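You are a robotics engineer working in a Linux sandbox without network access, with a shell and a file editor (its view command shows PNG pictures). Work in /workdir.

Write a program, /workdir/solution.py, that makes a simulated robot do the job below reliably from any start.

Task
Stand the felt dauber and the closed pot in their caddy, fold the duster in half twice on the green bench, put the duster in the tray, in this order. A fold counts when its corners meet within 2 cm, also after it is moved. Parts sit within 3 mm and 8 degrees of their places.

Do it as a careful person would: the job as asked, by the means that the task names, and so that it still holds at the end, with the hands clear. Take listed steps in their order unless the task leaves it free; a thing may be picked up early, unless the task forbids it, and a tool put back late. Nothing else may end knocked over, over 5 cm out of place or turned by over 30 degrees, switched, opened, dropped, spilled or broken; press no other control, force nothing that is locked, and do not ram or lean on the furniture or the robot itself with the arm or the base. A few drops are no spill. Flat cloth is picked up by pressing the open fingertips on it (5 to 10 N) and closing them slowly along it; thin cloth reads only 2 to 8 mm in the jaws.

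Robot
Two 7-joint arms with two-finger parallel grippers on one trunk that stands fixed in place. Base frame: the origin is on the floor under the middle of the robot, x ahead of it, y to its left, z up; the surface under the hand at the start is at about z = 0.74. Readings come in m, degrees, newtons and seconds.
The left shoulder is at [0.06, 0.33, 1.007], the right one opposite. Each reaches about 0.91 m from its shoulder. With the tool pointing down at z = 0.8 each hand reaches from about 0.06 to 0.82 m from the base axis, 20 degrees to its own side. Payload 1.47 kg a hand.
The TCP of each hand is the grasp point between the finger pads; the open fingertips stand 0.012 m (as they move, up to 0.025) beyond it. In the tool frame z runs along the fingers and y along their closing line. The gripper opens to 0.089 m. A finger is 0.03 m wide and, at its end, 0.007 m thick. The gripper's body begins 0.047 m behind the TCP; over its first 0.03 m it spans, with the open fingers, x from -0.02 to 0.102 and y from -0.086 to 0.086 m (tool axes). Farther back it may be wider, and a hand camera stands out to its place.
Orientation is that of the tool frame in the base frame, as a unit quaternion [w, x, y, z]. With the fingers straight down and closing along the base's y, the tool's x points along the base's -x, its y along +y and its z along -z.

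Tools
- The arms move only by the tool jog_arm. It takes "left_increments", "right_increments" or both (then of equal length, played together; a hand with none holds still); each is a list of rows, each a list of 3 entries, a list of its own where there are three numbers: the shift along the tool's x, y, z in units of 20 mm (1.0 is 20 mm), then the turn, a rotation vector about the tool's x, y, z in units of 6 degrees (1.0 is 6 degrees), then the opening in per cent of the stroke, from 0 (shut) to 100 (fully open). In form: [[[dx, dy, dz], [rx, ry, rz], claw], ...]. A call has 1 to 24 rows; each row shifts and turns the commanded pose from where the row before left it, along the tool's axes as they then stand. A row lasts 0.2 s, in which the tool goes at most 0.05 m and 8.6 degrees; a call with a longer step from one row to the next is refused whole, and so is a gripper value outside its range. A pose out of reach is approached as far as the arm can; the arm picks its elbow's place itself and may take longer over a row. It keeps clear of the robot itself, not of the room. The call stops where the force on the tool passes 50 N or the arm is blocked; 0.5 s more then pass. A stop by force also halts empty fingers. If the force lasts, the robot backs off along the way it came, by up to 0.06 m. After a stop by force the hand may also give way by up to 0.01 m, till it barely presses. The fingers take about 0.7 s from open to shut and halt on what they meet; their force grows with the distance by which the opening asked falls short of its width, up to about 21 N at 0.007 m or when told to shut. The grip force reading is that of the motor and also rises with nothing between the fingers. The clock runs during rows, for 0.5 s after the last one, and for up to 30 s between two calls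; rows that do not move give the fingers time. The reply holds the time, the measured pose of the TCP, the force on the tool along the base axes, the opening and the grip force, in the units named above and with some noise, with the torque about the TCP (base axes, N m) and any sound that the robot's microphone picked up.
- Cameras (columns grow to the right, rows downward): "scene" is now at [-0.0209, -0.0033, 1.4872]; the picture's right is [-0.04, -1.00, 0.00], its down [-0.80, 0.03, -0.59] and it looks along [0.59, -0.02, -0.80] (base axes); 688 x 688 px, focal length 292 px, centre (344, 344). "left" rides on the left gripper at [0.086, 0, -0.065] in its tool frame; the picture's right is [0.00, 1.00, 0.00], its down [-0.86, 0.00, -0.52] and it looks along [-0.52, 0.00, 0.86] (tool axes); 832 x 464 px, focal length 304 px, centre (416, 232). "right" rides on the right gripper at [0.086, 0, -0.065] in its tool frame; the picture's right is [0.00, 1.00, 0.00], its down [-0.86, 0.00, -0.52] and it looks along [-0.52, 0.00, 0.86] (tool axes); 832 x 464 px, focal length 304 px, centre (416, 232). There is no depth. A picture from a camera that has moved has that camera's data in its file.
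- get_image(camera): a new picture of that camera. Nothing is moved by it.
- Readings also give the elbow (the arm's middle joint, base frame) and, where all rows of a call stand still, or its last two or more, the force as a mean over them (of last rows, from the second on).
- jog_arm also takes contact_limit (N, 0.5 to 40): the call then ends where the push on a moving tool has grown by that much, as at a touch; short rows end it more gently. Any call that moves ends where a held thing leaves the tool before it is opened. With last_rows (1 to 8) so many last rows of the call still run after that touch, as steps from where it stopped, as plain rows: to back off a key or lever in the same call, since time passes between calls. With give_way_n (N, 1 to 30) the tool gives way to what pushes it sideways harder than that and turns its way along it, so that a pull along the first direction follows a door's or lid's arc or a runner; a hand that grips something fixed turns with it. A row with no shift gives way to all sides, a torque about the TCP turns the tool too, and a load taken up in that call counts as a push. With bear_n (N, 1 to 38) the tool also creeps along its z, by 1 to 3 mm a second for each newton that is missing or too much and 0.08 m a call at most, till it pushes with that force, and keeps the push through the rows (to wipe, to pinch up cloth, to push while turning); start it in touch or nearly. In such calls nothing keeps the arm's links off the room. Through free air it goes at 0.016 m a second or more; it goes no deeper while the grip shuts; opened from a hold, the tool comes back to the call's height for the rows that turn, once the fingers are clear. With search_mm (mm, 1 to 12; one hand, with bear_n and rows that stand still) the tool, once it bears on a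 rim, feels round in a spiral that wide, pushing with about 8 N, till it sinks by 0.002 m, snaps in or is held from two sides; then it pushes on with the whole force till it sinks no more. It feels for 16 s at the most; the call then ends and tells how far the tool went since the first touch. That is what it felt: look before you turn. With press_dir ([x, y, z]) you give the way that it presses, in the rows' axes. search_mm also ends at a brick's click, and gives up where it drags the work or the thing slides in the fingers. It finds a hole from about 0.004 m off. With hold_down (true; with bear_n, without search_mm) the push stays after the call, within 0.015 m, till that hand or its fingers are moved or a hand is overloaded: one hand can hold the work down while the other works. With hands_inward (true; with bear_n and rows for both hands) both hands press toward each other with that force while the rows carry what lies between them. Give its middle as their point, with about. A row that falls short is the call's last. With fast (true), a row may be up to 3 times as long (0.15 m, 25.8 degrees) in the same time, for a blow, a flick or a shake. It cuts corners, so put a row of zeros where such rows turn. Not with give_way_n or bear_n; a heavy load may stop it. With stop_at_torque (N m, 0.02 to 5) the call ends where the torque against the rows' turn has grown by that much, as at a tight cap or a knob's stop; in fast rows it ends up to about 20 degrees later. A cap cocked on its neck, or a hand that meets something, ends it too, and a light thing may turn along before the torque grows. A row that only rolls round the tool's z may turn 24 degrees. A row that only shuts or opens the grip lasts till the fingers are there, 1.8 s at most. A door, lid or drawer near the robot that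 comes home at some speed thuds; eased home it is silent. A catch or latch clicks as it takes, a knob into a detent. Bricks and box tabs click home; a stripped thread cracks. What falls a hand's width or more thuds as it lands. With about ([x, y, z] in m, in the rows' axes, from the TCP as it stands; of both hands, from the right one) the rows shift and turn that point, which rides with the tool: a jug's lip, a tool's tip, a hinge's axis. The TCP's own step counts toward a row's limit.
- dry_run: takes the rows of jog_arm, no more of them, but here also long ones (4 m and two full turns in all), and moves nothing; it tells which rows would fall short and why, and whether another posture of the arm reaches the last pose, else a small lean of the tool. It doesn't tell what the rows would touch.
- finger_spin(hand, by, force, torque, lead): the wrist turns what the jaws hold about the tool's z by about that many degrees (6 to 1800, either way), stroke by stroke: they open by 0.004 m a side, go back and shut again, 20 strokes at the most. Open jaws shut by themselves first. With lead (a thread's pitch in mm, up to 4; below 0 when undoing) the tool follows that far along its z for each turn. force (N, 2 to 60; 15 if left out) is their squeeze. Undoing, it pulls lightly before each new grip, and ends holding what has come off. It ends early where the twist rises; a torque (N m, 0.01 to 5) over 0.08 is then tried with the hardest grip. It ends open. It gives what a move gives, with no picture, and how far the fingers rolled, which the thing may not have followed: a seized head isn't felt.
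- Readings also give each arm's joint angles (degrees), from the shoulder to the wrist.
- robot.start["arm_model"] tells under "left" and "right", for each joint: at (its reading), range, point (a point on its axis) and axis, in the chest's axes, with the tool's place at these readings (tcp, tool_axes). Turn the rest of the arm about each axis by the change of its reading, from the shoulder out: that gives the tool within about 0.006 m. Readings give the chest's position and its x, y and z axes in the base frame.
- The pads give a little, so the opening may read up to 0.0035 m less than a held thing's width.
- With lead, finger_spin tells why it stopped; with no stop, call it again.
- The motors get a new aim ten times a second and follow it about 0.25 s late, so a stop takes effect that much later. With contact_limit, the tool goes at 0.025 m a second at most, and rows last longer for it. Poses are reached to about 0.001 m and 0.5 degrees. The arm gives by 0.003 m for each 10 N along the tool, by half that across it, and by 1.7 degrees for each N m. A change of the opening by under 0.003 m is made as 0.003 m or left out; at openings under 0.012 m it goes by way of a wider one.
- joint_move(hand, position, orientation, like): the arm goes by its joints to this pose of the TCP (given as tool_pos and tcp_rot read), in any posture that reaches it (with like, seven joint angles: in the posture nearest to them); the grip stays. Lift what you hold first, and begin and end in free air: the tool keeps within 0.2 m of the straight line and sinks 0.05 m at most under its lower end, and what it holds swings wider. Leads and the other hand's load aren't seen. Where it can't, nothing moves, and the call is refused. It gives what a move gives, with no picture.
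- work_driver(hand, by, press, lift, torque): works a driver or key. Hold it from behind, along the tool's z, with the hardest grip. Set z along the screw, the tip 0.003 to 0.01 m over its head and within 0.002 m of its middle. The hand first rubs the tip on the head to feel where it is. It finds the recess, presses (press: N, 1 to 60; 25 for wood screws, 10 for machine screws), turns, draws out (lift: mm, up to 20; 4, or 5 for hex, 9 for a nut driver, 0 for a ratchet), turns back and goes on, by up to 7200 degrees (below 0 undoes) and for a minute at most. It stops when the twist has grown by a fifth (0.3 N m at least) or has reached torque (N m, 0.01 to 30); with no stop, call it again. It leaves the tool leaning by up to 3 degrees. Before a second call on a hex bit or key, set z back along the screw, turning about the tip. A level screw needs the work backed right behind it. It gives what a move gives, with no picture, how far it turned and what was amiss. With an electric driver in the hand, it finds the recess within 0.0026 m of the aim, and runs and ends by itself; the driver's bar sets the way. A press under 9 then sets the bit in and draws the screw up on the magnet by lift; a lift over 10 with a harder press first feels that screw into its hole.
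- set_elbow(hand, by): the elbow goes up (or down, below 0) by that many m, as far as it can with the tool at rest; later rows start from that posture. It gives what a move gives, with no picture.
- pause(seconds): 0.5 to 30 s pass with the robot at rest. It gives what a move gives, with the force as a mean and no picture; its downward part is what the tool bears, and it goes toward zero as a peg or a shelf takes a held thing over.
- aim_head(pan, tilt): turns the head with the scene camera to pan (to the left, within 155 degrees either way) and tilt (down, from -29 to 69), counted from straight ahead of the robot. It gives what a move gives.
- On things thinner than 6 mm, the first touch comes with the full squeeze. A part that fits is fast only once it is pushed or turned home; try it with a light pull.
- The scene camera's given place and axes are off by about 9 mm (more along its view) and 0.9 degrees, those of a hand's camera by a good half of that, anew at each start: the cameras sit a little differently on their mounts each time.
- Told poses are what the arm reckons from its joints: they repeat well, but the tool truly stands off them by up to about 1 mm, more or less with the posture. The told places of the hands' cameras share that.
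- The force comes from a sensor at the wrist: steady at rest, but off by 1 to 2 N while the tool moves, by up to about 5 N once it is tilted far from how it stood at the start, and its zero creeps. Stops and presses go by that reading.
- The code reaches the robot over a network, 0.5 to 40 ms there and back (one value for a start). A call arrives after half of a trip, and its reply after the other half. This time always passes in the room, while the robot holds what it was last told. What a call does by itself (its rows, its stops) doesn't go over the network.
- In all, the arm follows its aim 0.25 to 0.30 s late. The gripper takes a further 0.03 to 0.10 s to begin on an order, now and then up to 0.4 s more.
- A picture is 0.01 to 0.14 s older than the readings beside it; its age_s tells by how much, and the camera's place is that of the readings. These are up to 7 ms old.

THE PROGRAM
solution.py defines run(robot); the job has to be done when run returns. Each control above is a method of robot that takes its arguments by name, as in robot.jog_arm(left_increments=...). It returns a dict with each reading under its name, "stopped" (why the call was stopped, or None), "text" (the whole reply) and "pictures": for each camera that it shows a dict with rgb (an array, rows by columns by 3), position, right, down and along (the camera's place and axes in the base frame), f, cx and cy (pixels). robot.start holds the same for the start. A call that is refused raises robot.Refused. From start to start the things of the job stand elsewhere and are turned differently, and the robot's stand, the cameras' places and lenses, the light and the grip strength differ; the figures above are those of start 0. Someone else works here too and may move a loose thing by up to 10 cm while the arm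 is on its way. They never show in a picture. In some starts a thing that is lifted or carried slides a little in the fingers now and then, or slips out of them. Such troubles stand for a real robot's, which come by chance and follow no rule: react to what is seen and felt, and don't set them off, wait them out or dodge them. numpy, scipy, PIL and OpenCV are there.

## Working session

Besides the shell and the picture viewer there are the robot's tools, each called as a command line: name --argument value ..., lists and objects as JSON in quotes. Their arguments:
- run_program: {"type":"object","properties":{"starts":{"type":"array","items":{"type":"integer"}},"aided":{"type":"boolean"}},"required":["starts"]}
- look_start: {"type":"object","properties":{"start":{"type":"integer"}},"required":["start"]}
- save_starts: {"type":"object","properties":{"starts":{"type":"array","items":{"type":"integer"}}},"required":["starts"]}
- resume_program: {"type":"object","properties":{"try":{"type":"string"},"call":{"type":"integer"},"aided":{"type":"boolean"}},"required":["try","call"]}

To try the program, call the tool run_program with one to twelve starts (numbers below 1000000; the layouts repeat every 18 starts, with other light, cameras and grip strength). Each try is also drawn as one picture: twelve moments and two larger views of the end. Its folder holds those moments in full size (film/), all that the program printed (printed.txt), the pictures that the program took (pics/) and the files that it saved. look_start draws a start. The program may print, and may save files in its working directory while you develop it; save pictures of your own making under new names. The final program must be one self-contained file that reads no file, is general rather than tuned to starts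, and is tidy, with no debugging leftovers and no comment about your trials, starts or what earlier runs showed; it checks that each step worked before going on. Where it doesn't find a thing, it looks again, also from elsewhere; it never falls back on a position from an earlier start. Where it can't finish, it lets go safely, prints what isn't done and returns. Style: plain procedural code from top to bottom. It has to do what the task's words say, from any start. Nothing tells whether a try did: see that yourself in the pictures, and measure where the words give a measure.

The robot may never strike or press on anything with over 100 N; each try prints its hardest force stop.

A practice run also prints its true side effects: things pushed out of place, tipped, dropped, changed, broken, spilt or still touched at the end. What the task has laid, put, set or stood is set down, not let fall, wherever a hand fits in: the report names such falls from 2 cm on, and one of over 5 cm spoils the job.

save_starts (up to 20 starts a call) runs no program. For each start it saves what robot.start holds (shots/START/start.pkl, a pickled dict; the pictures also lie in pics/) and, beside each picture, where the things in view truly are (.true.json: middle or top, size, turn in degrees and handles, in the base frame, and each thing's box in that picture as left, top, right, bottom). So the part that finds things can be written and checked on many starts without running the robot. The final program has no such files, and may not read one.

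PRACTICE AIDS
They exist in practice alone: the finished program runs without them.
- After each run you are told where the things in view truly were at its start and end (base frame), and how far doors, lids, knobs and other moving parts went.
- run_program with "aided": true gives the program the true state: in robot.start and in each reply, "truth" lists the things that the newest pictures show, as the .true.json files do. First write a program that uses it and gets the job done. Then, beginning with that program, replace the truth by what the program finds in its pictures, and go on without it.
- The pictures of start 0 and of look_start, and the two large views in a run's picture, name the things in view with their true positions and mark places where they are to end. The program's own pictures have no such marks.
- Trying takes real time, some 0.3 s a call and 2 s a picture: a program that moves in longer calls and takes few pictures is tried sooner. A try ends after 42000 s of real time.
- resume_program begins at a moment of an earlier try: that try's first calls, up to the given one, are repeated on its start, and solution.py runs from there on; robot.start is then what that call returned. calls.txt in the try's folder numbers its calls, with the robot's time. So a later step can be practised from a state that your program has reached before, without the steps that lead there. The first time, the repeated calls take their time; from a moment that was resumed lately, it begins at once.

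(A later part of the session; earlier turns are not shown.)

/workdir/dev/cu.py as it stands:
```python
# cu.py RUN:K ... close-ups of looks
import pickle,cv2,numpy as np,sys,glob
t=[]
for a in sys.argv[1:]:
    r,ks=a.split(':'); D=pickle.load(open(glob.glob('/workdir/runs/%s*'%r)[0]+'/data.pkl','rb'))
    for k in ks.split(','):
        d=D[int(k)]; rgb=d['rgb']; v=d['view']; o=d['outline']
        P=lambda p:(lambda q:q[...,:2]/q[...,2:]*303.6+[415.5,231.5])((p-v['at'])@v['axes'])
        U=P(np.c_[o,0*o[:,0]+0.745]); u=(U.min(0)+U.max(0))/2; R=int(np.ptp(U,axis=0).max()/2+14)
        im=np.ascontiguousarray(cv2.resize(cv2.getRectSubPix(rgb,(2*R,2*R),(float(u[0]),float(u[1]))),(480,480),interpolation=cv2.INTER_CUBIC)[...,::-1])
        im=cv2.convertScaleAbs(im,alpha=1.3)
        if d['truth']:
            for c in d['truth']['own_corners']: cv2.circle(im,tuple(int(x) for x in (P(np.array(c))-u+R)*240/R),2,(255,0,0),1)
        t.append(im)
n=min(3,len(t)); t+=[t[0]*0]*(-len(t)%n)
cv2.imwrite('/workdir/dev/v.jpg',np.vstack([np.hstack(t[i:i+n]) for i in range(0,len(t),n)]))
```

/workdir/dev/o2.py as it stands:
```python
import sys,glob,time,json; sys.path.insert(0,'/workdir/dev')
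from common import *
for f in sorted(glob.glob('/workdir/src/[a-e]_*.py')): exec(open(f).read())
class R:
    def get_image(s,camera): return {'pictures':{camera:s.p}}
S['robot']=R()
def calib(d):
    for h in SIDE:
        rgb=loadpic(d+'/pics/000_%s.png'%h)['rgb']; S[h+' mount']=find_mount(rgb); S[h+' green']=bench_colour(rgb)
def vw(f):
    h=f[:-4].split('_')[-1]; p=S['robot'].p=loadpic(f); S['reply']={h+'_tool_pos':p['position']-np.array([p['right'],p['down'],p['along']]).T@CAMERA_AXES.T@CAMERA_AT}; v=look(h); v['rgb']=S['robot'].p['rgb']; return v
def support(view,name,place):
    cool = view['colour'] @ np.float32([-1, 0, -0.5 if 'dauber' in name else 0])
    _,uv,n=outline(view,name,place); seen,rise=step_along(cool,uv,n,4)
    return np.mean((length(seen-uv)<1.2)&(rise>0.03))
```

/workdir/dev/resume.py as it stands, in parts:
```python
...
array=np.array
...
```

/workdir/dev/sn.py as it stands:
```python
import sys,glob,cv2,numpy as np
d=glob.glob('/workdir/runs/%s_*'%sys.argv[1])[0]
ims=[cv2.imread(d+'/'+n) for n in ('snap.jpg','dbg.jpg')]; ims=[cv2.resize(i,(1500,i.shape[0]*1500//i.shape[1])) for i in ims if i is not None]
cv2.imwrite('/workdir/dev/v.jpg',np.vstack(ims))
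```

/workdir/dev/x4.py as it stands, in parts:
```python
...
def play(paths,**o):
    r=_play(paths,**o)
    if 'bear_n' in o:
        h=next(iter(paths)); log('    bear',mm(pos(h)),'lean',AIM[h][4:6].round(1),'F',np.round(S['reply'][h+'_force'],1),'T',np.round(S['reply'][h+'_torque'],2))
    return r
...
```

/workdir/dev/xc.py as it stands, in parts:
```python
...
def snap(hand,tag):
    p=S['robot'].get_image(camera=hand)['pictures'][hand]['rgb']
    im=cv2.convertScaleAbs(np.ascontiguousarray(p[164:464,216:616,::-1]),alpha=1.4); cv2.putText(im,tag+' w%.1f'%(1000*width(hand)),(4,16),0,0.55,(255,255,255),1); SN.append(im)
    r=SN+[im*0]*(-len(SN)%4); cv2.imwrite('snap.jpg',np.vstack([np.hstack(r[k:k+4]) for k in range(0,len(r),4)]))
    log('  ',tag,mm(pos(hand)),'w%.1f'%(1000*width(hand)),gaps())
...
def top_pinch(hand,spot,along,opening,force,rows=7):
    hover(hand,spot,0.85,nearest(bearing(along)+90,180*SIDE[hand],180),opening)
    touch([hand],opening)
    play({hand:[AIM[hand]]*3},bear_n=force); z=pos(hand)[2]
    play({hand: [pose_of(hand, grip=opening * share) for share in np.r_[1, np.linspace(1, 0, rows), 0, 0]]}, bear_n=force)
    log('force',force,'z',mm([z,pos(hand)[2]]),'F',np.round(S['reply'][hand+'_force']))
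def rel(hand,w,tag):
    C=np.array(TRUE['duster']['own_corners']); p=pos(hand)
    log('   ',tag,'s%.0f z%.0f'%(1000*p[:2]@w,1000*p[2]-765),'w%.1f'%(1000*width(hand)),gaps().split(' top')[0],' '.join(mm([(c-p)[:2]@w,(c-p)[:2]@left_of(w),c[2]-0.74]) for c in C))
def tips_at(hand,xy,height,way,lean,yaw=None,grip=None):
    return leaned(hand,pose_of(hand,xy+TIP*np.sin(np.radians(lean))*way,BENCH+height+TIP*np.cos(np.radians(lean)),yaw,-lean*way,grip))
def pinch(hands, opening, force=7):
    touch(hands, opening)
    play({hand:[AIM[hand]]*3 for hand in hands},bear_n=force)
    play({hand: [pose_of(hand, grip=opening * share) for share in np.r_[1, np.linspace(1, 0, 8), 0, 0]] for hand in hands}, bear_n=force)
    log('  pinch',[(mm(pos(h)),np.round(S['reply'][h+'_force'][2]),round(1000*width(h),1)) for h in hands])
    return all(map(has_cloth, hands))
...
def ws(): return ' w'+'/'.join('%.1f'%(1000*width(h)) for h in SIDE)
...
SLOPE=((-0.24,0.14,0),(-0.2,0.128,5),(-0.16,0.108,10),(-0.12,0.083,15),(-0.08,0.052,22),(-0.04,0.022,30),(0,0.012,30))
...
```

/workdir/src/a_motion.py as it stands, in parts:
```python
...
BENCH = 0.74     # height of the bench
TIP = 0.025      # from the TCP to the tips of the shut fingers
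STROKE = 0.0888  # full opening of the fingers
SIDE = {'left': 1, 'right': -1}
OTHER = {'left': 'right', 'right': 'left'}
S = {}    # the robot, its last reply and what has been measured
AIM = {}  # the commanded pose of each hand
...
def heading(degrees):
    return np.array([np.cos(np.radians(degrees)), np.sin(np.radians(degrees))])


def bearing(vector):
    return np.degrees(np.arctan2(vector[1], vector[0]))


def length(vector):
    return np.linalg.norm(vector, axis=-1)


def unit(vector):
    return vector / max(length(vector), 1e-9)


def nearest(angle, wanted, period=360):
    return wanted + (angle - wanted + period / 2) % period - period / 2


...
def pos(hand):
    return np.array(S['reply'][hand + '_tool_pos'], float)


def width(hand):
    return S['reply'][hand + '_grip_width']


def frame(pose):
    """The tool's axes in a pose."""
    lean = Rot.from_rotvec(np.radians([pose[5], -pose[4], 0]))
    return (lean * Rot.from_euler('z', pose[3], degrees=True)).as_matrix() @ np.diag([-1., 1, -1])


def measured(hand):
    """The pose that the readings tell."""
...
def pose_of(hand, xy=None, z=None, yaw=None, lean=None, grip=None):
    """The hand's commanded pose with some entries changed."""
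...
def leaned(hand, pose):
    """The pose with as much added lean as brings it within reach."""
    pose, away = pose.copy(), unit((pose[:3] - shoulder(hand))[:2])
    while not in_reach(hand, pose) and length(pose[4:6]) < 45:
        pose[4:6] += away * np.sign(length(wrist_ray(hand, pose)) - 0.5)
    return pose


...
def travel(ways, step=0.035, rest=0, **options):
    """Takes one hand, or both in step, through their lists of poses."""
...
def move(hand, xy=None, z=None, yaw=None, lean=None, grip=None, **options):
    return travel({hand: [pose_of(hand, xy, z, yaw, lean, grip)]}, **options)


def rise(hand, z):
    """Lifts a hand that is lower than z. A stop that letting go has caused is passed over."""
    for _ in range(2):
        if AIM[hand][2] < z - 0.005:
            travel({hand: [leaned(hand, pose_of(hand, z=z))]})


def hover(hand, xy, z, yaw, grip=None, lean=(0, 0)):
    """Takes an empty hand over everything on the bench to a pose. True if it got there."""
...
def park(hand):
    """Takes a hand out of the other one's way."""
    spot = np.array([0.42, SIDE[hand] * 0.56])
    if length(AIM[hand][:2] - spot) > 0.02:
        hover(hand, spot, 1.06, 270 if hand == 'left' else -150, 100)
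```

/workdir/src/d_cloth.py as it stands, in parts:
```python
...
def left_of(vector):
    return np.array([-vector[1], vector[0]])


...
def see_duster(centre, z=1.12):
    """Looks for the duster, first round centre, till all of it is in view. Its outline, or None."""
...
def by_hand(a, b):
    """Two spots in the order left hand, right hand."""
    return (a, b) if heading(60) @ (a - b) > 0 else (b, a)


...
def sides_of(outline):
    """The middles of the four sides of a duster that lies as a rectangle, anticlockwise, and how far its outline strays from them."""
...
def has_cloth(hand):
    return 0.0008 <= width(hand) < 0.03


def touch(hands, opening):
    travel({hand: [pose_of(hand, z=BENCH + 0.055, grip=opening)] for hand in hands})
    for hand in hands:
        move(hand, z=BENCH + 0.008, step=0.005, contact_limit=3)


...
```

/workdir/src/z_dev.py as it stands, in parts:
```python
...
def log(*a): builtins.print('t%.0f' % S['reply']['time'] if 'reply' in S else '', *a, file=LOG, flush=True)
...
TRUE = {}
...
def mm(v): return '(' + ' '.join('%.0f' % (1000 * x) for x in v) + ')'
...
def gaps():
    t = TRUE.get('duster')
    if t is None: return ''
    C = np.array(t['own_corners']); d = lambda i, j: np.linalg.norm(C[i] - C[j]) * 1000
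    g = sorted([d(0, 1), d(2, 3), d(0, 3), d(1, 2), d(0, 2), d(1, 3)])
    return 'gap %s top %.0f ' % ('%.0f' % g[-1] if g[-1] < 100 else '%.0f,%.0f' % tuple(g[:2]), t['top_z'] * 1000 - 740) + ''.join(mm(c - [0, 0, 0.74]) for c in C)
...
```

View /workdir/dev/v.jpg

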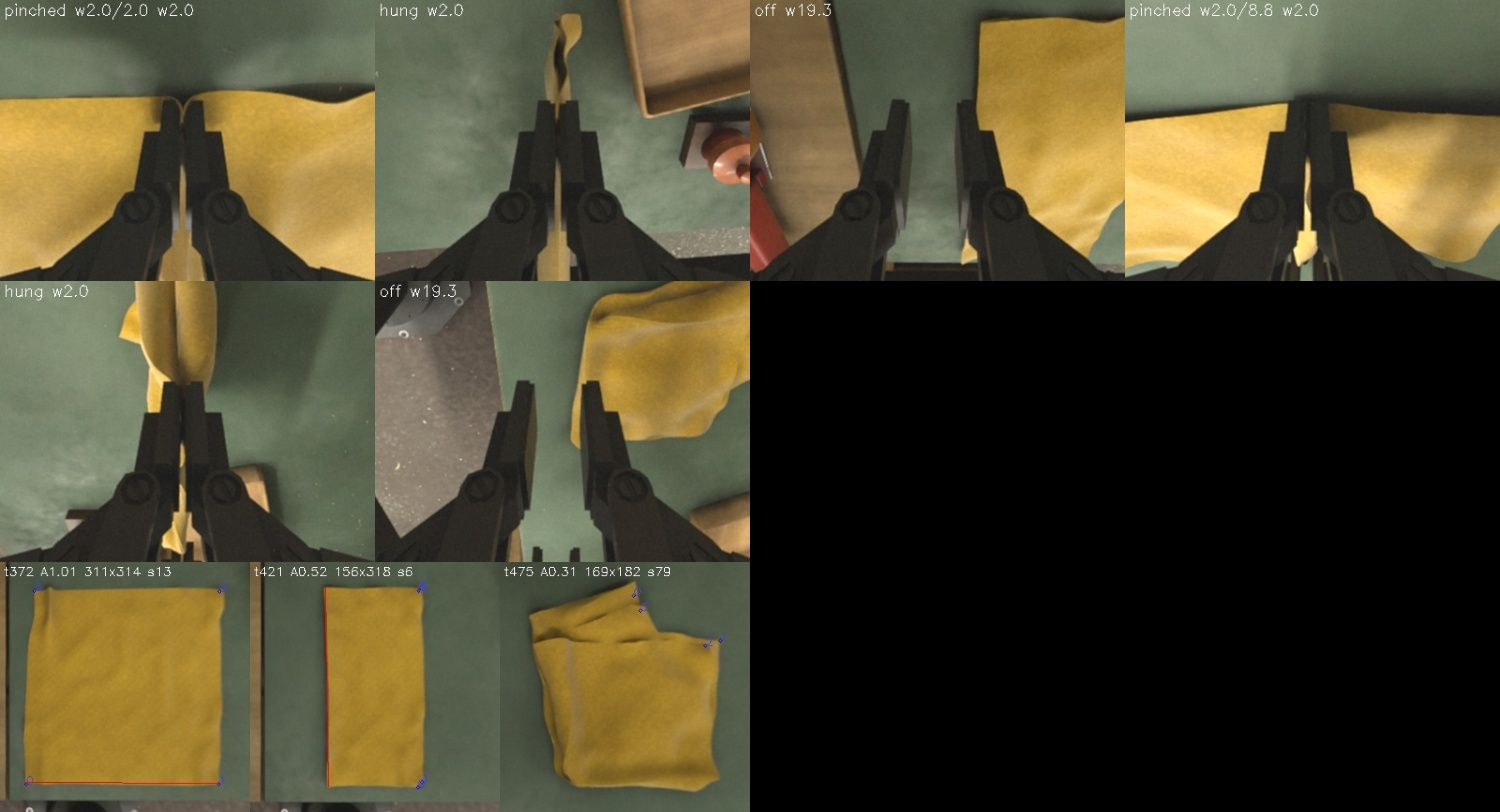

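```bash
cd /workdir; grep -n "def run" -A32 runs/026_start3/solution.py | tail -40 | cut -c1-220; grep -n "def fold2" -A22 runs/026_start3/solution.py | cut -c1-220; tail -32 runs/049_start22/calls.txt | head -22 | tr '\n' ';'
```

```text
287:def run(robot):
288-    begin(robot); note(robot.pause(seconds=0.5))
289-    fold2(g0=85)
265:def fold2(inside=0.0,lean=8,g0=55,bear=7):
266-    b=truth('green bench')['top']; x0=b[0]-.34; y1=b[1]+.64
267-    C=corners(); a=(C[0]+C[1])/2; b=(C[2]+C[3])/2
268-    e=unit(C[0]-C[3]); th=ang(e)-90; n=np.array([e[1],-e[0]]); m=(a+b)/2; m=m+n*((C[0]-m)@n)
269-    P={'left':m+0.13*n,'right':m+(inside+0.015-0.025*np.sin(np.radians(lean)))*n}
270-    swing('left',pose_of('left',P['left'],0.85,180+th,lean=(0,0)),50)
271-    swing('right',pose_of('right',P['right']-[0,0.2],0.85,th),50)
272-    move('right',P['right'],0.85,lean=lean*n)
273-    move('right',z=0.78,grip=g0); snap('right','before',raw=True)
274-    pinch2(SIDE,g0,bear=bear); snap('right','pinched',raw=True)
275-    if min(map(width,SIDE))<0.0008: return
276-    c0=(P['left']+P['right'])/2; r=np.linalg.norm(P['left']-P['right'])/2
277-    def at(c,z,phi,back=0,g=0):
278-        u=dirv(phi); d=dirv(phi+90)
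279-        return both(lambda h,s:pose_of(h,c+s*r*u,z,phi+90+s*90,lean=-back*d+(lean*u if s<0 else 0*u),grip=g))
280-    phi=58; d=dirv(phi+90); end=np.array([max(x0+0.09,0.36),y1-0.15]); st=end-0.22*d
281-    go([at(c0,0.925,th)],rest=2); brief('up'); gaps('up')
282-    go([at(c0+(st-c0)*t,0.935,th+(phi-th)*t) for t in np.linspace(0,1,7)[1:]],rest=3); brief('turned'); gaps('turned')
283-    snap('scene','hang',c=(*st,0.85),raw=80)
284-    go([at(st+s*d,z,phi,l) for s,z,l in [(0.01,0.905,0),(0.05,0.885,5),(0.10,0.85,10),(0.16,0.80,20),(0.20,0.777,30),(0.22,0.772,30)]]); brief('laid'); gaps('laid')
285-    go([at(st+s*d,z,phi,30,g) for s,z,g in [(0.22,0.774,20),(0.22,0.774,20),(0.22,0.774,20),(0.25,0.80,20),(0.25,0.88,20)]]); brief('open')
286-    view('fold2',end-0.07*d)
287-def run(robot):
208 404.2 s jog_arm;209 407.1 s jog_arm;210 407.1 s get_image;211 409.0 s jog_arm;212 413.1 s joint_move;213 414.6 s jog_arm;214 416.9 s jog_arm;215 419.7 s joint_move;216 421.0 s jog_arm;217 421.0 s get_image;218 423.5 s jog_arm;219 426.2 s joint_move;220 428.4 s jog_arm;221 430.1 s jog_arm;222 431.0 s jog_arm;223 432.1 s jog_arm;224 434.2 s jog_arm;225 435.3 s jog_arm;226 453.3 s jog_arm;227 453.3 s get_image;228 457.1 s jog_arm;229 457.1 s get_image;
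```

```bash
cd /workdir/dev; cat >> xc.py <<'EOF'
def spin(v,deg): return v[0]*heading(deg)+v[1]*heading(deg+90)
def tips(p): return p[:3]+TIP*frame(p)[:,2]
def with_tips(hand,tip,yaw,lean,grip):
    p=pose_of(hand,(0,0),0,yaw,lean,grip); p[:3]=tip-TIP*frame(p)[:,2]; return leaned(hand,p)
def grab2(a,b,la,lb,opening,force):
    "a for the left hand; la, lb: inward leans"
    turn=nearest(bearing(a-b),60); u=unit(a-b)
    L=with_tips('left',np.r_[a,0.83],turn+180,-la*u,opening); R=with_tips('right',np.r_[b,0.83],turn-180,lb*u,opening)
    ok=hover('left',L[:2],L[2],L[3],opening,L[4:6]) and hover('right',R[:2]-[0,0.15],R[2],R[3],opening,R[4:6]) and hover('right',R[:2],R[2],R[3],opening,R[4:6])
    log('off aim',[mm(pos(h)-AIM[h][:3]) for h in SIDE])
    if ok: pinch(SIDE,opening,force)
    log('off aim',mm(tips(measured('left'))[:2]-a),mm(tips(measured('right'))[:2]-b))
    mid=(a+b)/2
    S['hold']={h:(tips(AIM[h])[:2]-(tips(AIM['left'])+tips(AIM['right']))[:2]/2,P[3],P[4:6]) for h,P in (('left',L),('right',R))}
    return mid,turn
def rigid(steps,step=0.02):
    "steps: middle, tip height, turn since the grip, lean, opening"
    return travel({h:[with_tips(h,np.r_[c+spin(off,t),BENCH+z],yaw+t,spin(ln,t)+l,g) for c,z,t,l,g in steps] for h,(off,yaw,ln) in S['hold'].items()},step)
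def fold2n(o,opening=55,force=15,lean=25,io=0.032,ic=0.022,la=0,lb=14):
    m=sides_of(o)[0]; k=np.argmin(length(m[:2]-m[2:])); a,b=by_hand(*m[k::2]); u=unit(a-b)
    mid,turn=grab2(a-io*u,b+ic*u,la,lb,opening,force); rel('left',left_of(u),'pinched'+ws()); snap('left','pinched'+ws())
    v=heading(180); end=S['patch']+0.11*v; Z=np.zeros(2); st=end-0.25*v; T=90-turn
    rigid([(mid+t*(st-mid),0.165,t*T,Z,0) for t in np.r_[np.linspace(0,1,7),1,1]]); rel('left',v,'hung'+ws()); snap('left','hung')
    log('off aim',[mm(pos(h)-AIM[h][:3]) for h in SIDE])
    rigid([(end+s*v,z,T,-l*lean/30*v,0) for s,z,l in SLOPE]); rel('left',v,'laid'+ws()); snap('left','laid')
    for _ in range(2):
        if rigid([(end+s*v,z,T,-l*v,22) for s,z,l in [(0,0.012,lean)]*3+[(0.035,0.02,lean),(0.045,0.09,lean/3)]]): break
    rel('left',v,'off'); snap('left','off')
    travel({h:[pose_of(h,AIM[h][:2]+[0,0.06*sd])] for h,sd in SIDE.items()})
    return see_duster(end-0.06*v,0.97)
EOF
cat xc.py > x9.py; cat >> x9.py <<'EOF'
def experiment():
    fold2n(see_duster(S['patch']))
EOF
python3 resume.py 037_start22 6 x9.py; cat > l.sh <<'EOF'
#!/bin/sh
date; grep -v "^t[0-9]*    [a-z].*top " /workdir/runs/$1*/log.txt | cut -c1-170; cd /workdir/dev; python3 sn.py $1
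EOF
```

```text
['210 413.1 s get_image\n']
```

resume_program --try "037_start22" --call 210 --aided true

```text
start 22: the program ran to its end; ended at 467 s after 28 calls; force stops 0; side effects: none; picture: runs/050_start22/film.png
truly, at the start (base frame, m): caddy middle [0.517, -0.281, 0.748], turned -90.0 degrees; turned pot middle [0.507, -0.072, 0.759], turned 168.0 degrees; turned lid middle [0.422, -0.22, 0.756], turned -19.0 degrees; felt dauber middle [0.38, -0.343, 0.767], turned 67.0 degrees; duster middle [0.518, 0.072, 0.76], its own corners [[0.546, 0.123, 0.741], [0.608, 0.043, 0.754], [0.413, 0.011, 0.741], [0.496, 0.153, 0.742]], 26% lying open; green bench top [0.69, -0.37, 0.74], turned 180.0 degrees; tray top [0.699, -0.223, 0.745], turned -75.0 degrees; maple pillar middle [0.462, -0.423, 0.822], turned -90.0 degrees; maple pillar middle [0.462, -0.471, 0.822], turned -90.0 degrees; maple pillar middle [0.462, -0.519, 0.822], turned -90.0 degrees; red candle middle [0.408, -0.423, 0.78], turned -90.0 degrees; red candle middle [0.408, -0.471, 0.78], turned -90.0 degrees; maple pillar middle [0.462, -0.567, 0.822], turned -90.0 degrees; red candle middle [0.408, -0.519, 0.78], turned -90.0 degrees; pillar rack middle [0.435, -0.495, 0.752], turned -90.0 degrees; vane wheel middle [0.628, -0.48, 0.763], turned -90.0 degrees
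truly, at the end (base frame, m): caddy middle [0.519, -0.281, 0.748], turned -90.0 degrees; turned pot middle [0.519, -0.253, 0.763], turned 168.0 degrees; turned lid middle [0.519, -0.253, 0.79], turned -19.0 degrees; felt dauber middle [0.519, -0.324, 0.771], turned 67.0 degrees; duster middle [0.488, 0.085, 0.746], its own corners [[0.576, 0.093, 0.771], [0.542, 0.164, 0.747], [0.539, 0.173, 0.741], [0.533, 0.103, 0.741]], 28% lying open; green bench top [0.69, -0.37, 0.74], turned 180.0 degrees; tray top [0.699, -0.223, 0.745], turned -75.0 degrees; maple pillar middle [0.462, -0.567, 0.822], turned -90.0 degrees; maple pillar middle [0.462, -0.519, 0.822], turned -90.0 degrees; maple pillar middle [0.462, -0.471, 0.822], turned -90.0 degrees; maple pillar middle [0.462, -0.423, 0.822], turned -90.0 degrees; red candle middle [0.408, -0.567, 0.78], turned -90.0 degrees; red candle middle [0.408, -0.519, 0.78], turned -90.0 degrees; turned tree middle [0.408, -0.646, 0.783], turned -90.0 degrees; red candle middle [0.408, -0.471, 0.78], turned -90.0 degrees; turned tree middle [0.408, -0.693, 0.783], turned -90.0 degrees
truly, parts that move: postal carton right bottom flap turns from 90 (shut) to 0 (open) degrees: -0 at the start, -0 to -0 on the way, -0 at the end; postal carton back bottom flap turns from 90 (shut) to 0 (open) degrees: 0 at the start, 0 to 0 on the way, 0 at the end; postal carton back wall turns from 90 (shut) to 0 (open) degrees: 178 at the start, 178 to 178 on the way, 178 at the end
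```

```bash
sh /workdir/dev/l.sh 050
```

```text
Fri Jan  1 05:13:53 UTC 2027
t415 T A0.52 158x318 s4 gap 8,14 top 13 (523 -75 1)(528 -66 11)(527 241 9)(526 240 1)
t426 off aim ['(5 11 -2)', '(2 -7 -2)']
t440   pinch [('(509 94 767)', np.float64(14.0), 2.0), ('(395 82 770)', np.float64(14.0), 8.8)]
t440 off aim (8 8) (5 -3)
t440     pinched w2.0/8.8 s96 z2 w2.0 gap 8,27 (-166 1 1) (-143 -12 7) (130 -20 9) (130 -20 1)
t447     hung w2.0/2.9 s-658 z157 w2.0 gap 49,54 (-15 74 1) (-9 -9 18) (39 -11 25) (43 37 1)
t447 off aim ['(-5 -5 -8)', '(7 -5 -9)']
t453     laid w2.0/4.0 s-396 z3 w2.0 gap 97 (-179 54 28) (-147 -23 8) (-144 -32 1) (-138 38 1)
t456     off s-358 z82 w20.0 gap 93 (-218 47 31) (-184 -24 7) (-181 -33 1) (-175 37 1)
t467 T A0.29 164x169 s68 
```

View /workdir/dev/v.jpg

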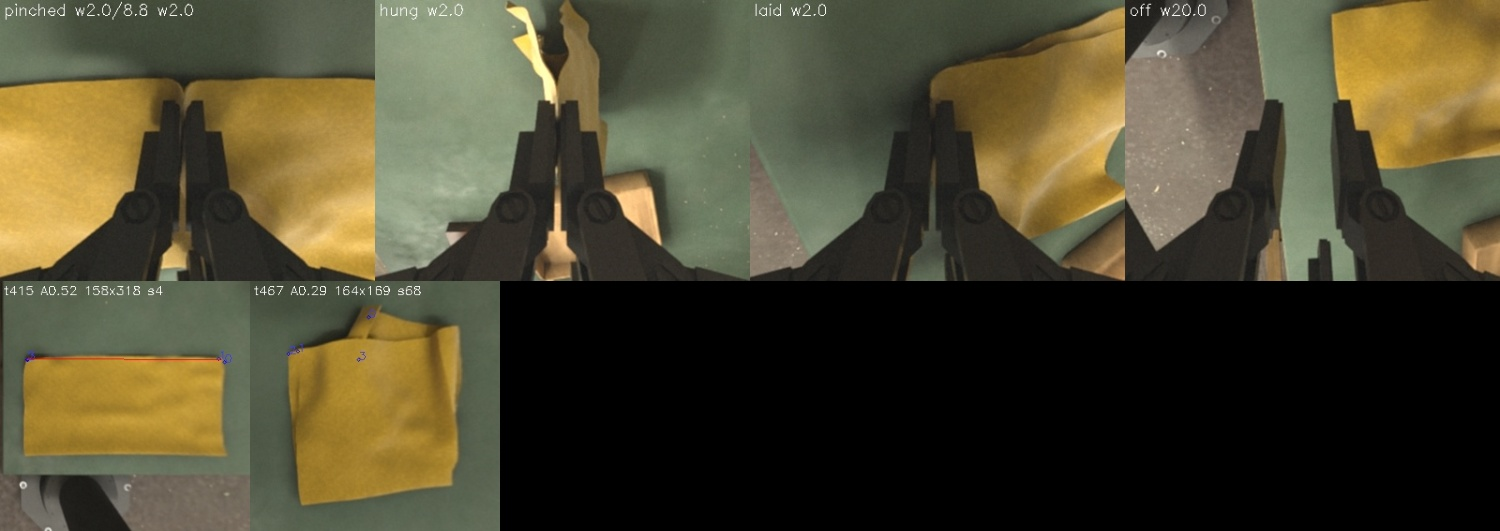

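```bash
cd /workdir/dev; cat >> xc.py <<'EOF'
def fold2u(o,opening=58,force=15,lean=20,hand='left',off=0):
    m=sides_of(o)[0]; k=np.argmax(length(m[:2]-m[2:])); a,b=sorted(m[k::2],key=lambda p:p[1]); w=unit(a-b); c=(a+b)/2+off*left_of(w)
    top_pinch(hand,c,w,opening,force); rel(hand,w,'pinched')
    go=lambda pts,g=None:travel({hand:[tips_at(hand,c+s*w,h,w,l*lean,grip=g) for s,h,l in pts]},0.015)
    for _ in range(2):
        if go(((0,0.02,0),(-0.012,0.055,0),(-0.04,0.095,0),(-0.085,0.125,0))): break
    rel(hand,w,'up'); snap(hand,'up')
    go(((-0.05,0.135,0),(0,0.13,0),(0.035,0.118,0.2))); rel(hand,w,'over')
    go(((0.07,0.09,0.5),(0.1,0.05,0.8),(0.12,0.02,1),(0.135,0.01,1))); rel(hand,w,'laid'); snap(hand,'laid')
    for _ in range(2):
        if go([(0.135,0.01,1)]*3+[(0.16,0.025,1),(0.17,0.09,0)],25): break
    rel(hand,w,'off')
    return see_duster(c+0.07*w,0.97),w
def regrip(o,w,depth,hand='left',lean=0):
    m=sides_of(o)[0]; k=np.argmax(m@w); w=unit(m[k]-m[k-2])
    pinch_edge(hand,m[k],-w,depth,0.003); rel(hand,w,'pinched%.0f'%(1000*depth)); snap(hand,'pinched')
    p=AIM[hand][:2].copy(); end=S['patch']+[-0.07,-0.1]
    for _ in range(2):
        if travel({hand:[tips_at(hand,p+s*w,h,w,0) for s,h in ((0,0.02),(-0.02,0.07),(-0.06,0.12),(-0.1,0.17))]},0.015,rest=1): break
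    rel(hand,w,'hung'); snap(hand,'hung')
    travel({hand:[tips_at(hand,end+s*w,h,w,l*lean/30) for s,h,l in ((-0.24,0.17,0),)+SLOPE]},0.02); rel(hand,w,'laid')
    for _ in range(2):
        if travel({hand:[tips_at(hand,end+s*w,h,w,l,grip=25) for s,h,l in [(0,0.012,lean)]*3+[(0.025,0.025,lean),(0.035,0.09,0)]]},0.02): break
    return see_duster(end-0.06*w,0.97)
EOF
cat xc.py > x9.py; cat >> x9.py <<'EOF'
def pinch_edge(hand, edge, inward, depth, thickness, force=11):
    span = depth + 0.008
    yaw = nearest(bearing(inward) + 90, 180 * SIDE[hand], 180)
    park(OTHER[hand])
    hover(hand, edge + inward * (depth - span / 2), 0.85, yaw, span / STROKE * 100, np.degrees(thickness / span) * inward)
    touch([hand], span / STROKE * 100)
    play({hand: [AIM[hand]] * 4}, bear_n=force)
    pinned = AIM[hand][:2] + inward * span / 2
    play({hand: [pose_of(hand, pinned - inward * gap / 2, lean=np.degrees(thickness / max(gap, 0.02)) * inward, grip=gap / STROKE * 100)
                 for gap in np.r_[np.linspace(span, 0, 9)[1:], 0, 0]]}, bear_n=force)
    return has_cloth(hand)
def experiment():
    o,w=fold2u(see_duster(S['patch']))
    for d in (0.028,0.028,0.04): o=regrip(o,w,d)
EOF
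python3 resume.py 037_start22 6 x9.py
```

```text
['210 413.1 s get_image\n']
```

resume_program --try "037_start22" --call 210 --aided true

```text
start 22: the program ran to its end; ended at 542 s after 70 calls; force stops 0; side effects: none; picture: runs/051_start22/film.png
truly, at the start (base frame, m): caddy middle [0.517, -0.281, 0.748], turned -90.0 degrees; turned pot middle [0.507, -0.072, 0.759], turned 168.0 degrees; turned lid middle [0.422, -0.22, 0.756], turned -19.0 degrees; felt dauber middle [0.38, -0.343, 0.767], turned 67.0 degrees; duster middle [0.518, 0.072, 0.76], its own corners [[0.546, 0.123, 0.741], [0.608, 0.043, 0.754], [0.413, 0.011, 0.741], [0.496, 0.153, 0.742]], 26% lying open; green bench top [0.69, -0.37, 0.74], turned 180.0 degrees; tray top [0.699, -0.223, 0.745], turned -75.0 degrees; maple pillar middle [0.462, -0.423, 0.822], turned -90.0 degrees; maple pillar middle [0.462, -0.471, 0.822], turned -90.0 degrees; maple pillar middle [0.462, -0.519, 0.822], turned -90.0 degrees; red candle middle [0.408, -0.423, 0.78], turned -90.0 degrees; red candle middle [0.408, -0.471, 0.78], turned -90.0 degrees; maple pillar middle [0.462, -0.567, 0.822], turned -90.0 degrees; red candle middle [0.408, -0.519, 0.78], turned -90.0 degrees; pillar rack middle [0.435, -0.495, 0.752], turned -90.0 degrees; vane wheel middle [0.628, -0.48, 0.763], turned -90.0 degrees
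truly, at the end (base frame, m): caddy middle [0.519, -0.281, 0.748], turned -90.0 degrees; turned pot middle [0.519, -0.253, 0.763], turned 168.0 degrees; turned lid middle [0.519, -0.253, 0.79], turned -19.0 degrees; felt dauber middle [0.519, -0.324, 0.771], turned 67.0 degrees; duster middle [0.426, 0.081, 0.751], its own corners [[0.426, 0.185, 0.741], [0.467, 0.144, 0.741], [0.537, 0.096, 0.748], [0.429, 0.175, 0.742]], 30% lying open; green bench top [0.69, -0.37, 0.74], turned 180.0 degrees; tray top [0.699, -0.223, 0.745], turned -75.0 degrees; maple pillar middle [0.462, -0.567, 0.822], turned -90.0 degrees; maple pillar middle [0.462, -0.519, 0.822], turned -90.0 degrees; maple pillar middle [0.462, -0.471, 0.822], turned -90.0 degrees; maple pillar middle [0.462, -0.423, 0.822], turned -90.0 degrees; red candle middle [0.408, -0.567, 0.78], turned -90.0 degrees; red candle middle [0.408, -0.519, 0.78], turned -90.0 degrees; turned tree middle [0.408, -0.646, 0.783], turned -90.0 degrees; red candle middle [0.408, -0.471, 0.78], turned -90.0 degrees; turned tree middle [0.408, -0.693, 0.783], turned -90.0 degrees
```

```bash
sh /workdir/dev/l.sh 051
```

```text
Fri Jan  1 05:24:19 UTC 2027
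t415 T A0.52 158x318 s4 gap 8,14 top 13 (523 -75 1)(528 -66 11)(527 241 9)(526 240 1)
t432 force 15 z (764 766) F [ 1.  1. 14.]
t432     pinched s-87 z1 w2.3 gap 8,14 (150 61 1) (139 66 9) (-135 73 9) (-136 71 1)
t436     up s-175 z118 w2.3 gap 92 (62 81 1) (51 82 7) (-30 75 7) (-24 71 1)
t438     over s-53 z111 w2.3 gap 29 (-42 82 1) (-24 75 1) (-46 80 6) (-53 73 1)
t441     laid s54 z3 w2.3 gap 34 (-135 80 1) (-117 74 1) (-144 73 9) (-150 66 1)
t444     off s80 z83 w22.3 gap 35 (-146 80 1) (-129 74 1) (-155 74 9) (-163 67 1)
t450 T A0.29 163x171 s6 gap 35 top 29 (531 64 1)(525 47 1)(525 73 9)(518 81 1)
t462     pinched28 s51 z1 w2.3 gap 36 (-133 74 1) (-115 70 1) (-141 66 9) (-149 58 1)
t466     hung s-52 z163 w2.0 gap 36 (-0 49 8) (5 51 30) (-28 60 28) (-5 39 8)
t473     laid s-7 z5 w2.0 gap 41 (-157 40 1) (-124 59 1) (-138 62 6) (-156 33 1)
t481 T A0.29 161x177 s16 gap 37 top 30 (500 151 1)(519 119 1)(521 128 8)(493 145 2)
t493     pinched28 s72 z1 w3.6 gap 40 (-164 61 1) (-129 76 1) (-130 81 9) (-153 57 2)
t497     hung s-32 z164 w2.0 gap 46 (-30 52 1) (10 60 20) (-34 64 28) (-23 45 2)
t504     laid s62 z6 w2.0 gap 10,57 (-192 2 1) (-82 58 1) (-135 80 8) (-182 1 2)
t512 T A0.31 161x191 s69 
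t524     pinched40 s96 z1 w2.3 gap 10,57 (-167 22 1) (-61 62 1) (-105 98 5) (-158 18 2)
t528     hung s-8 z164 w2.3 gap 10,34 (-63 21 1) (-6 63 26) (9 74 55) (-53 19 2)
t534     laid s119 z4 w2.3 gap 10,49 (-193 17 1) (-143 47 1) (-99 86 8) (-182 18 2)
t542 T A0.30 145x201 s65 
```

View /workdir/dev/v.jpg

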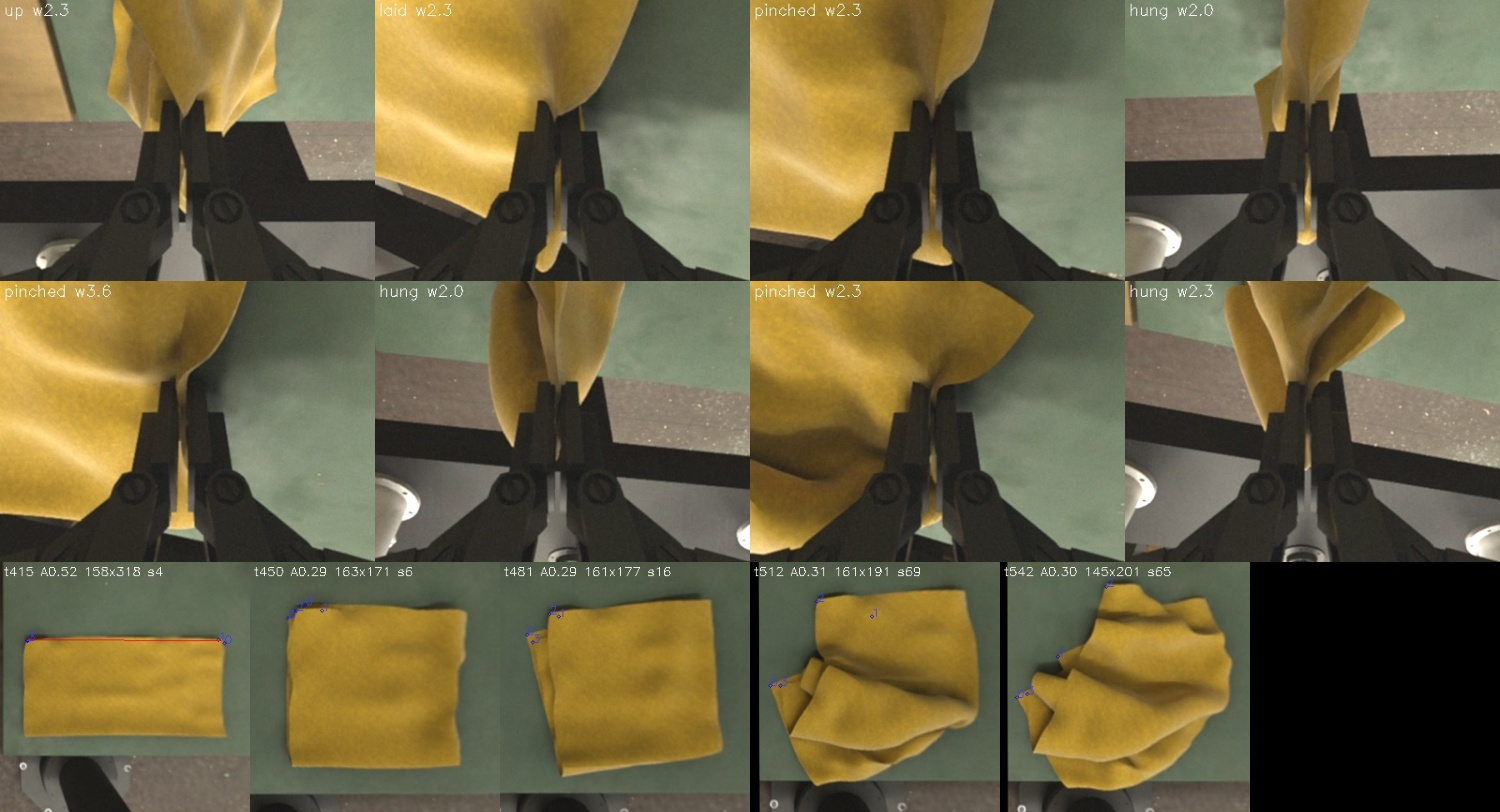

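```bash
cd /workdir; ls runs | tail -3; ls src dev/*.sh; wc -l dev/xc.py
```

```text
049_start22
050_start22
051_start22
dev/l.sh
dev/lg.sh
dev/mk.sh

src:
a_motion.py
b_sight.py
c_parts.py
d_cloth.py
e_main.py
mk.sh
z_dev.py
144 dev/xc.py
```

```bash
cd /workdir/dev; cat >> xc.py <<'EOF'
def corners(): return np.array(TRUE['duster']['own_corners'])
def moved(C0,inward): return ' '.join('%.0f'%v for v in 1000*(corners()-C0)[:,:2]@inward)
def pinch_edge(hand, edge, inward, depth, thickness, force=10, shut=0, rows=8):
    span = depth + 0.007
    yaw = nearest(bearing(inward) + 90, 180 * SIDE[hand], 180)
    park(OTHER[hand])
    hover(hand, edge + inward * (depth - span / 2), 0.85, yaw, span / STROKE * 100, np.degrees(thickness / span) * inward)
    move(hand,z=BENCH+0.055,rest=2); T0=np.array(S['reply'][hand+'_torque']); F0=np.array(S['reply'][hand+'_force']); C0=corners()
    move(hand, z=BENCH + 0.008, step=0.005, contact_limit=3)
    play({hand: [AIM[hand]] * 5}, bear_n=force)
    T=np.array(S['reply'][hand+'_torque'])-T0; F=np.array(S['reply'][hand+'_force'])-F0
    arm=-(T[:2]@left_of(inward)+0.02*F[:2]@inward)/F[2]; z=pos(hand)[2]
    pinned = AIM[hand][:2] + inward * span / 2
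    play({hand: [pose_of(hand, pinned - inward * gap / 2, lean=np.degrees(thickness / max(gap, 0.02)) * inward, grip=gap / STROKE * 100)
                 for gap in np.r_[np.linspace(span, shut, rows+1)[1:], shut, shut]]}, bear_n=force)
    log('PINCH d%.0f t%.1f F%.0f shut%.0f:'%(1000*depth,1000*thickness,force,1000*shut),'F%.1f pin share %.2f z%.1f'%(F[2],0.5+arm/(span+0.007),1000*z),'w%.1f'%(1000*width(hand)),'gf%.0f'%S['reply'][hand+'_grip_force'],'corners moved',moved(C0,inward))
    S['undo']=(pinned,inward,span,C0)
    return has_cloth(hand)
def lift_test(hand,h=0.035):
    pinned,inward,span,C0=S['undo']; P=AIM[hand].copy()
    for _ in range(2):
        if travel({hand:[pose_of(hand,P[:2]+0.1*h*inward,P[2]+h)]},0.012,rest=1): break
    w=width(hand); snap(hand,'up'); travel({hand:[pose_of(hand,P[:2],P[2]+0.003)]},0.012)
    for _ in range(2):
        if play({hand:[pose_of(hand,pinned-inward*g/2,lean=(0,0),grip=g/STROKE*100) for g in np.linspace(0.016,span,5)]}): break
    rise(hand,0.82); log('   lifted w%.1f'%(1000*w),'after',moved(C0,inward),gaps())
EOF
cat xc.py > x9.py; cat >> x9.py <<'EOF'
def experiment():
    w=np.array([0,1.])
    for d,t,f in ((50,0,10),(50,1,10),(60,0.5,10),(40,0.5,10),(50,0.5,14),(50,0.5,7)):
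        o=see_duster(S['patch']+[-0.06,0.06],0.97); m=sides_of(o)[0]; k=np.argmin(m@w); u=unit(m[k-2]-m[k])
        pinch_edge('left',m[k],u,d/1000,t/1000,f); lift_test('left')
    see_duster(S['patch']+[-0.06,0.06],0.97)
EOF
python3 resume.py 037_start22 7 x9.py
```

```text
['225 439.6 s get_image\n']
```

resume_program --try "037_start22" --call 225 --aided true

```text
start 22: the program ran to its end; ended at 595 s after 108 calls; force stops 0; side effects: none; picture: runs/052_start22/film.png
truly, at the start (base frame, m): caddy middle [0.517, -0.281, 0.748], turned -90.0 degrees; turned pot middle [0.507, -0.072, 0.759], turned 168.0 degrees; turned lid middle [0.422, -0.22, 0.756], turned -19.0 degrees; felt dauber middle [0.38, -0.343, 0.767], turned 67.0 degrees; duster middle [0.518, 0.072, 0.76], its own corners [[0.546, 0.123, 0.741], [0.608, 0.043, 0.754], [0.413, 0.011, 0.741], [0.496, 0.153, 0.742]], 26% lying open; green bench top [0.69, -0.37, 0.74], turned 180.0 degrees; tray top [0.699, -0.223, 0.745], turned -75.0 degrees; maple pillar middle [0.462, -0.423, 0.822], turned -90.0 degrees; maple pillar middle [0.462, -0.471, 0.822], turned -90.0 degrees; maple pillar middle [0.462, -0.519, 0.822], turned -90.0 degrees; red candle middle [0.408, -0.423, 0.78], turned -90.0 degrees; red candle middle [0.408, -0.471, 0.78], turned -90.0 degrees; maple pillar middle [0.462, -0.567, 0.822], turned -90.0 degrees; red candle middle [0.408, -0.519, 0.78], turned -90.0 degrees; pillar rack middle [0.435, -0.495, 0.752], turned -90.0 degrees; vane wheel middle [0.628, -0.48, 0.763], turned -90.0 degrees
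truly, at the end (base frame, m): caddy middle [0.519, -0.281, 0.748], turned -90.0 degrees; turned pot middle [0.519, -0.253, 0.763], turned 168.0 degrees; turned lid middle [0.519, -0.253, 0.79], turned -19.0 degrees; felt dauber middle [0.519, -0.324, 0.771], turned 67.0 degrees; duster middle [0.458, 0.22, 0.745], its own corners [[0.549, 0.254, 0.755], [0.554, 0.267, 0.741], [0.551, 0.265, 0.741], [0.549, 0.26, 0.741]], 25% lying open; green bench top [0.69, -0.37, 0.74], turned 180.0 degrees; tray top [0.699, -0.223, 0.745], turned -75.0 degrees; maple pillar middle [0.462, -0.567, 0.822], turned -90.0 degrees; maple pillar middle [0.462, -0.519, 0.822], turned -90.0 degrees; maple pillar middle [0.462, -0.471, 0.822], turned -90.0 degrees; maple pillar middle [0.462, -0.423, 0.822], turned -90.0 degrees; red candle middle [0.408, -0.567, 0.78], turned -90.0 degrees; red candle middle [0.408, -0.519, 0.78], turned -90.0 degrees; turned tree middle [0.408, -0.646, 0.783], turned -90.0 degrees; red candle middle [0.408, -0.471, 0.78], turned -90.0 degrees; turned tree middle [0.408, -0.693, 0.783], turned -90.0 degrees
truly, parts that move: postal carton back bottom flap turns from 90 (shut) to 0 (open) degrees: 0 at the start, 0 to 0 on the way, 0 at the end; postal carton right bottom flap turns from 90 (shut) to 0 (open) degrees: -0 at the start, -0 to -0 on the way, -0 at the end; postal carton back wall turns from 90 (shut) to 0 (open) degrees: 178 at the start, 178 to 178 on the way, 178 at the end; postal carton right wall turns from 90 (shut) to 0 (open) degrees: 2 at the start, 2 to 2 on the way, 2 at the end; postal carton back top flap turns from 90 (shut) to 0 (open) degrees: 0 at the start, 0 to 0 on the way, 0 at the end; postal carton front bottom flap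 turns from 90 (shut) to 0 (open) degrees: 0 at the start, 0 to 0 on the way, 0 at the end; postal carton left bottom flap turns from 90 (shut) to 0 (open) degrees: 0 at the start, 0 to 0 on the way, 0 at the end; postal carton left wall turns from 90 (shut) to 0 (open) degrees: 2 at the start, 2 to 2 on the way, 2 at the end
```

```bash
sh /workdir/dev/l.sh 052
```

```text
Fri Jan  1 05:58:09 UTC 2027
t442 T A0.26 157x160 s4 gap 20 top 21 (519 235 21)(526 242 5)(524 238 2)(523 237 1)
t455 PINCH d50 t0.0 F10 shut0: F9.7 pin share 1.14 z763.0 w11.5 gf27 corners moved 1 3 4 4
t465 T A0.26 156x158 s6 gap 20 top 20 (525 243 18)(528 256 5)(526 253 1)(525 251 1)
t478 PINCH d50 t1.0 F10 shut0: F11.9 pin share 0.79 z762.5 w12.1 gf26 corners moved 3 5 5 5
t488 T A0.26 156x159 s5 gap 20 top 21 (526 256 18)(529 271 6)(528 267 2)(526 266 1)
t501 PINCH d60 t0.5 F10 shut0: F9.7 pin share 1.05 z759.9 w6.5 gf16 corners moved -19 -19 -16 -16
t512 T A0.25 152x157 s9 gap 24 top 28 (543 244 13)(545 260 7)(547 265 2)(544 258 1)
t515 T A0.25 155x158 s9 gap 24 top 28 (543 244 13)(545 260 7)(547 265 2)(544 258 1)
t527 PINCH d40 t0.5 F10 shut0: F9.9 pin share 0.98 z764.4 w6.5 gf12 corners moved 0 1 0 0
t539 T A0.24 145x160 s9 gap 21 top 23 (540 249 15)(541 264 1)(537 260 1)(536 254 1)
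t542 T A0.25 148x161 s9 gap 21 top 23 (540 249 15)(541 264 1)(537 260 1)(536 254 1)
t554 PINCH d50 t0.5 F14 shut0: F13.8 pin share 0.73 z762.2 w8.5 gf27 corners moved -4 -2 -2 -2
t565 T A0.25 148x160 s12 gap 19 top 22 (543 252 15)(548 265 2)(545 262 1)(543 257 1)
t568 T A0.26 151x161 s10 gap 19 top 22 (543 252 15)(548 265 2)(545 262 1)(543 257 1)
t581 PINCH d50 t0.5 F7 shut0: F6.7 pin share 0.95 z763.1 w6.8 gf23 corners moved -0 -1 -1 -1
t592 T A0.24 149x160 s26 gap 20 top 22 (549 254 15)(554 267 1)(551 265 1)(549 260 1)
t595 T A0.26 151x162 s9 gap 20 top 22 (549 254 15)(554 267 1)(551 265 1)(549 260 1)
```

View /workdir/dev/v.jpg

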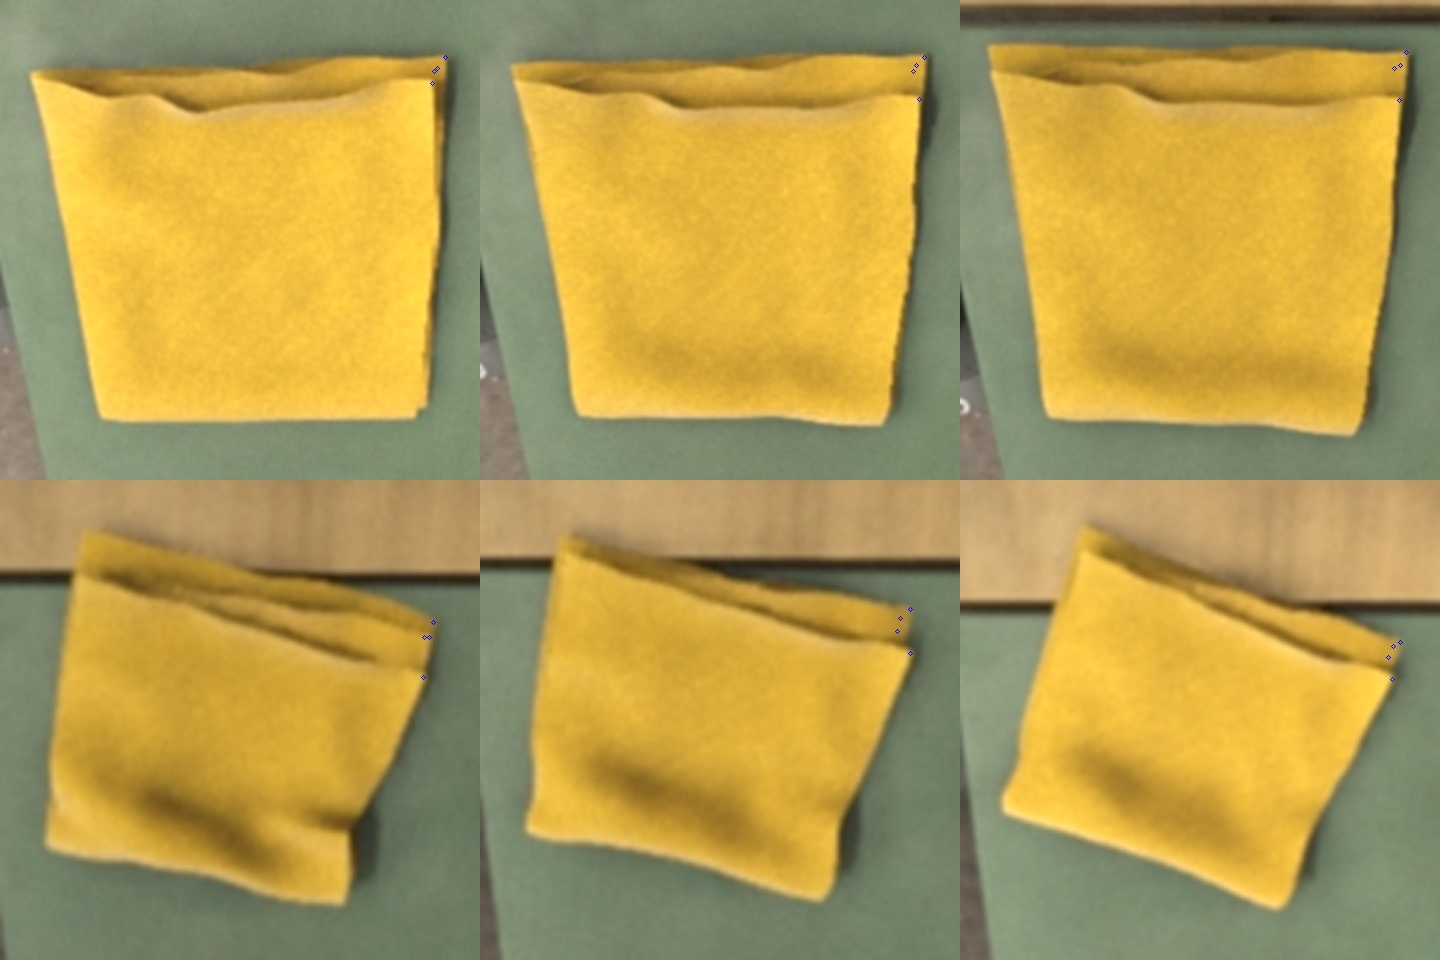

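```bash
cd /workdir/dev; python3 cu.py 052_start22:0,1,2,4,6,10
```

```text
(no output)
```

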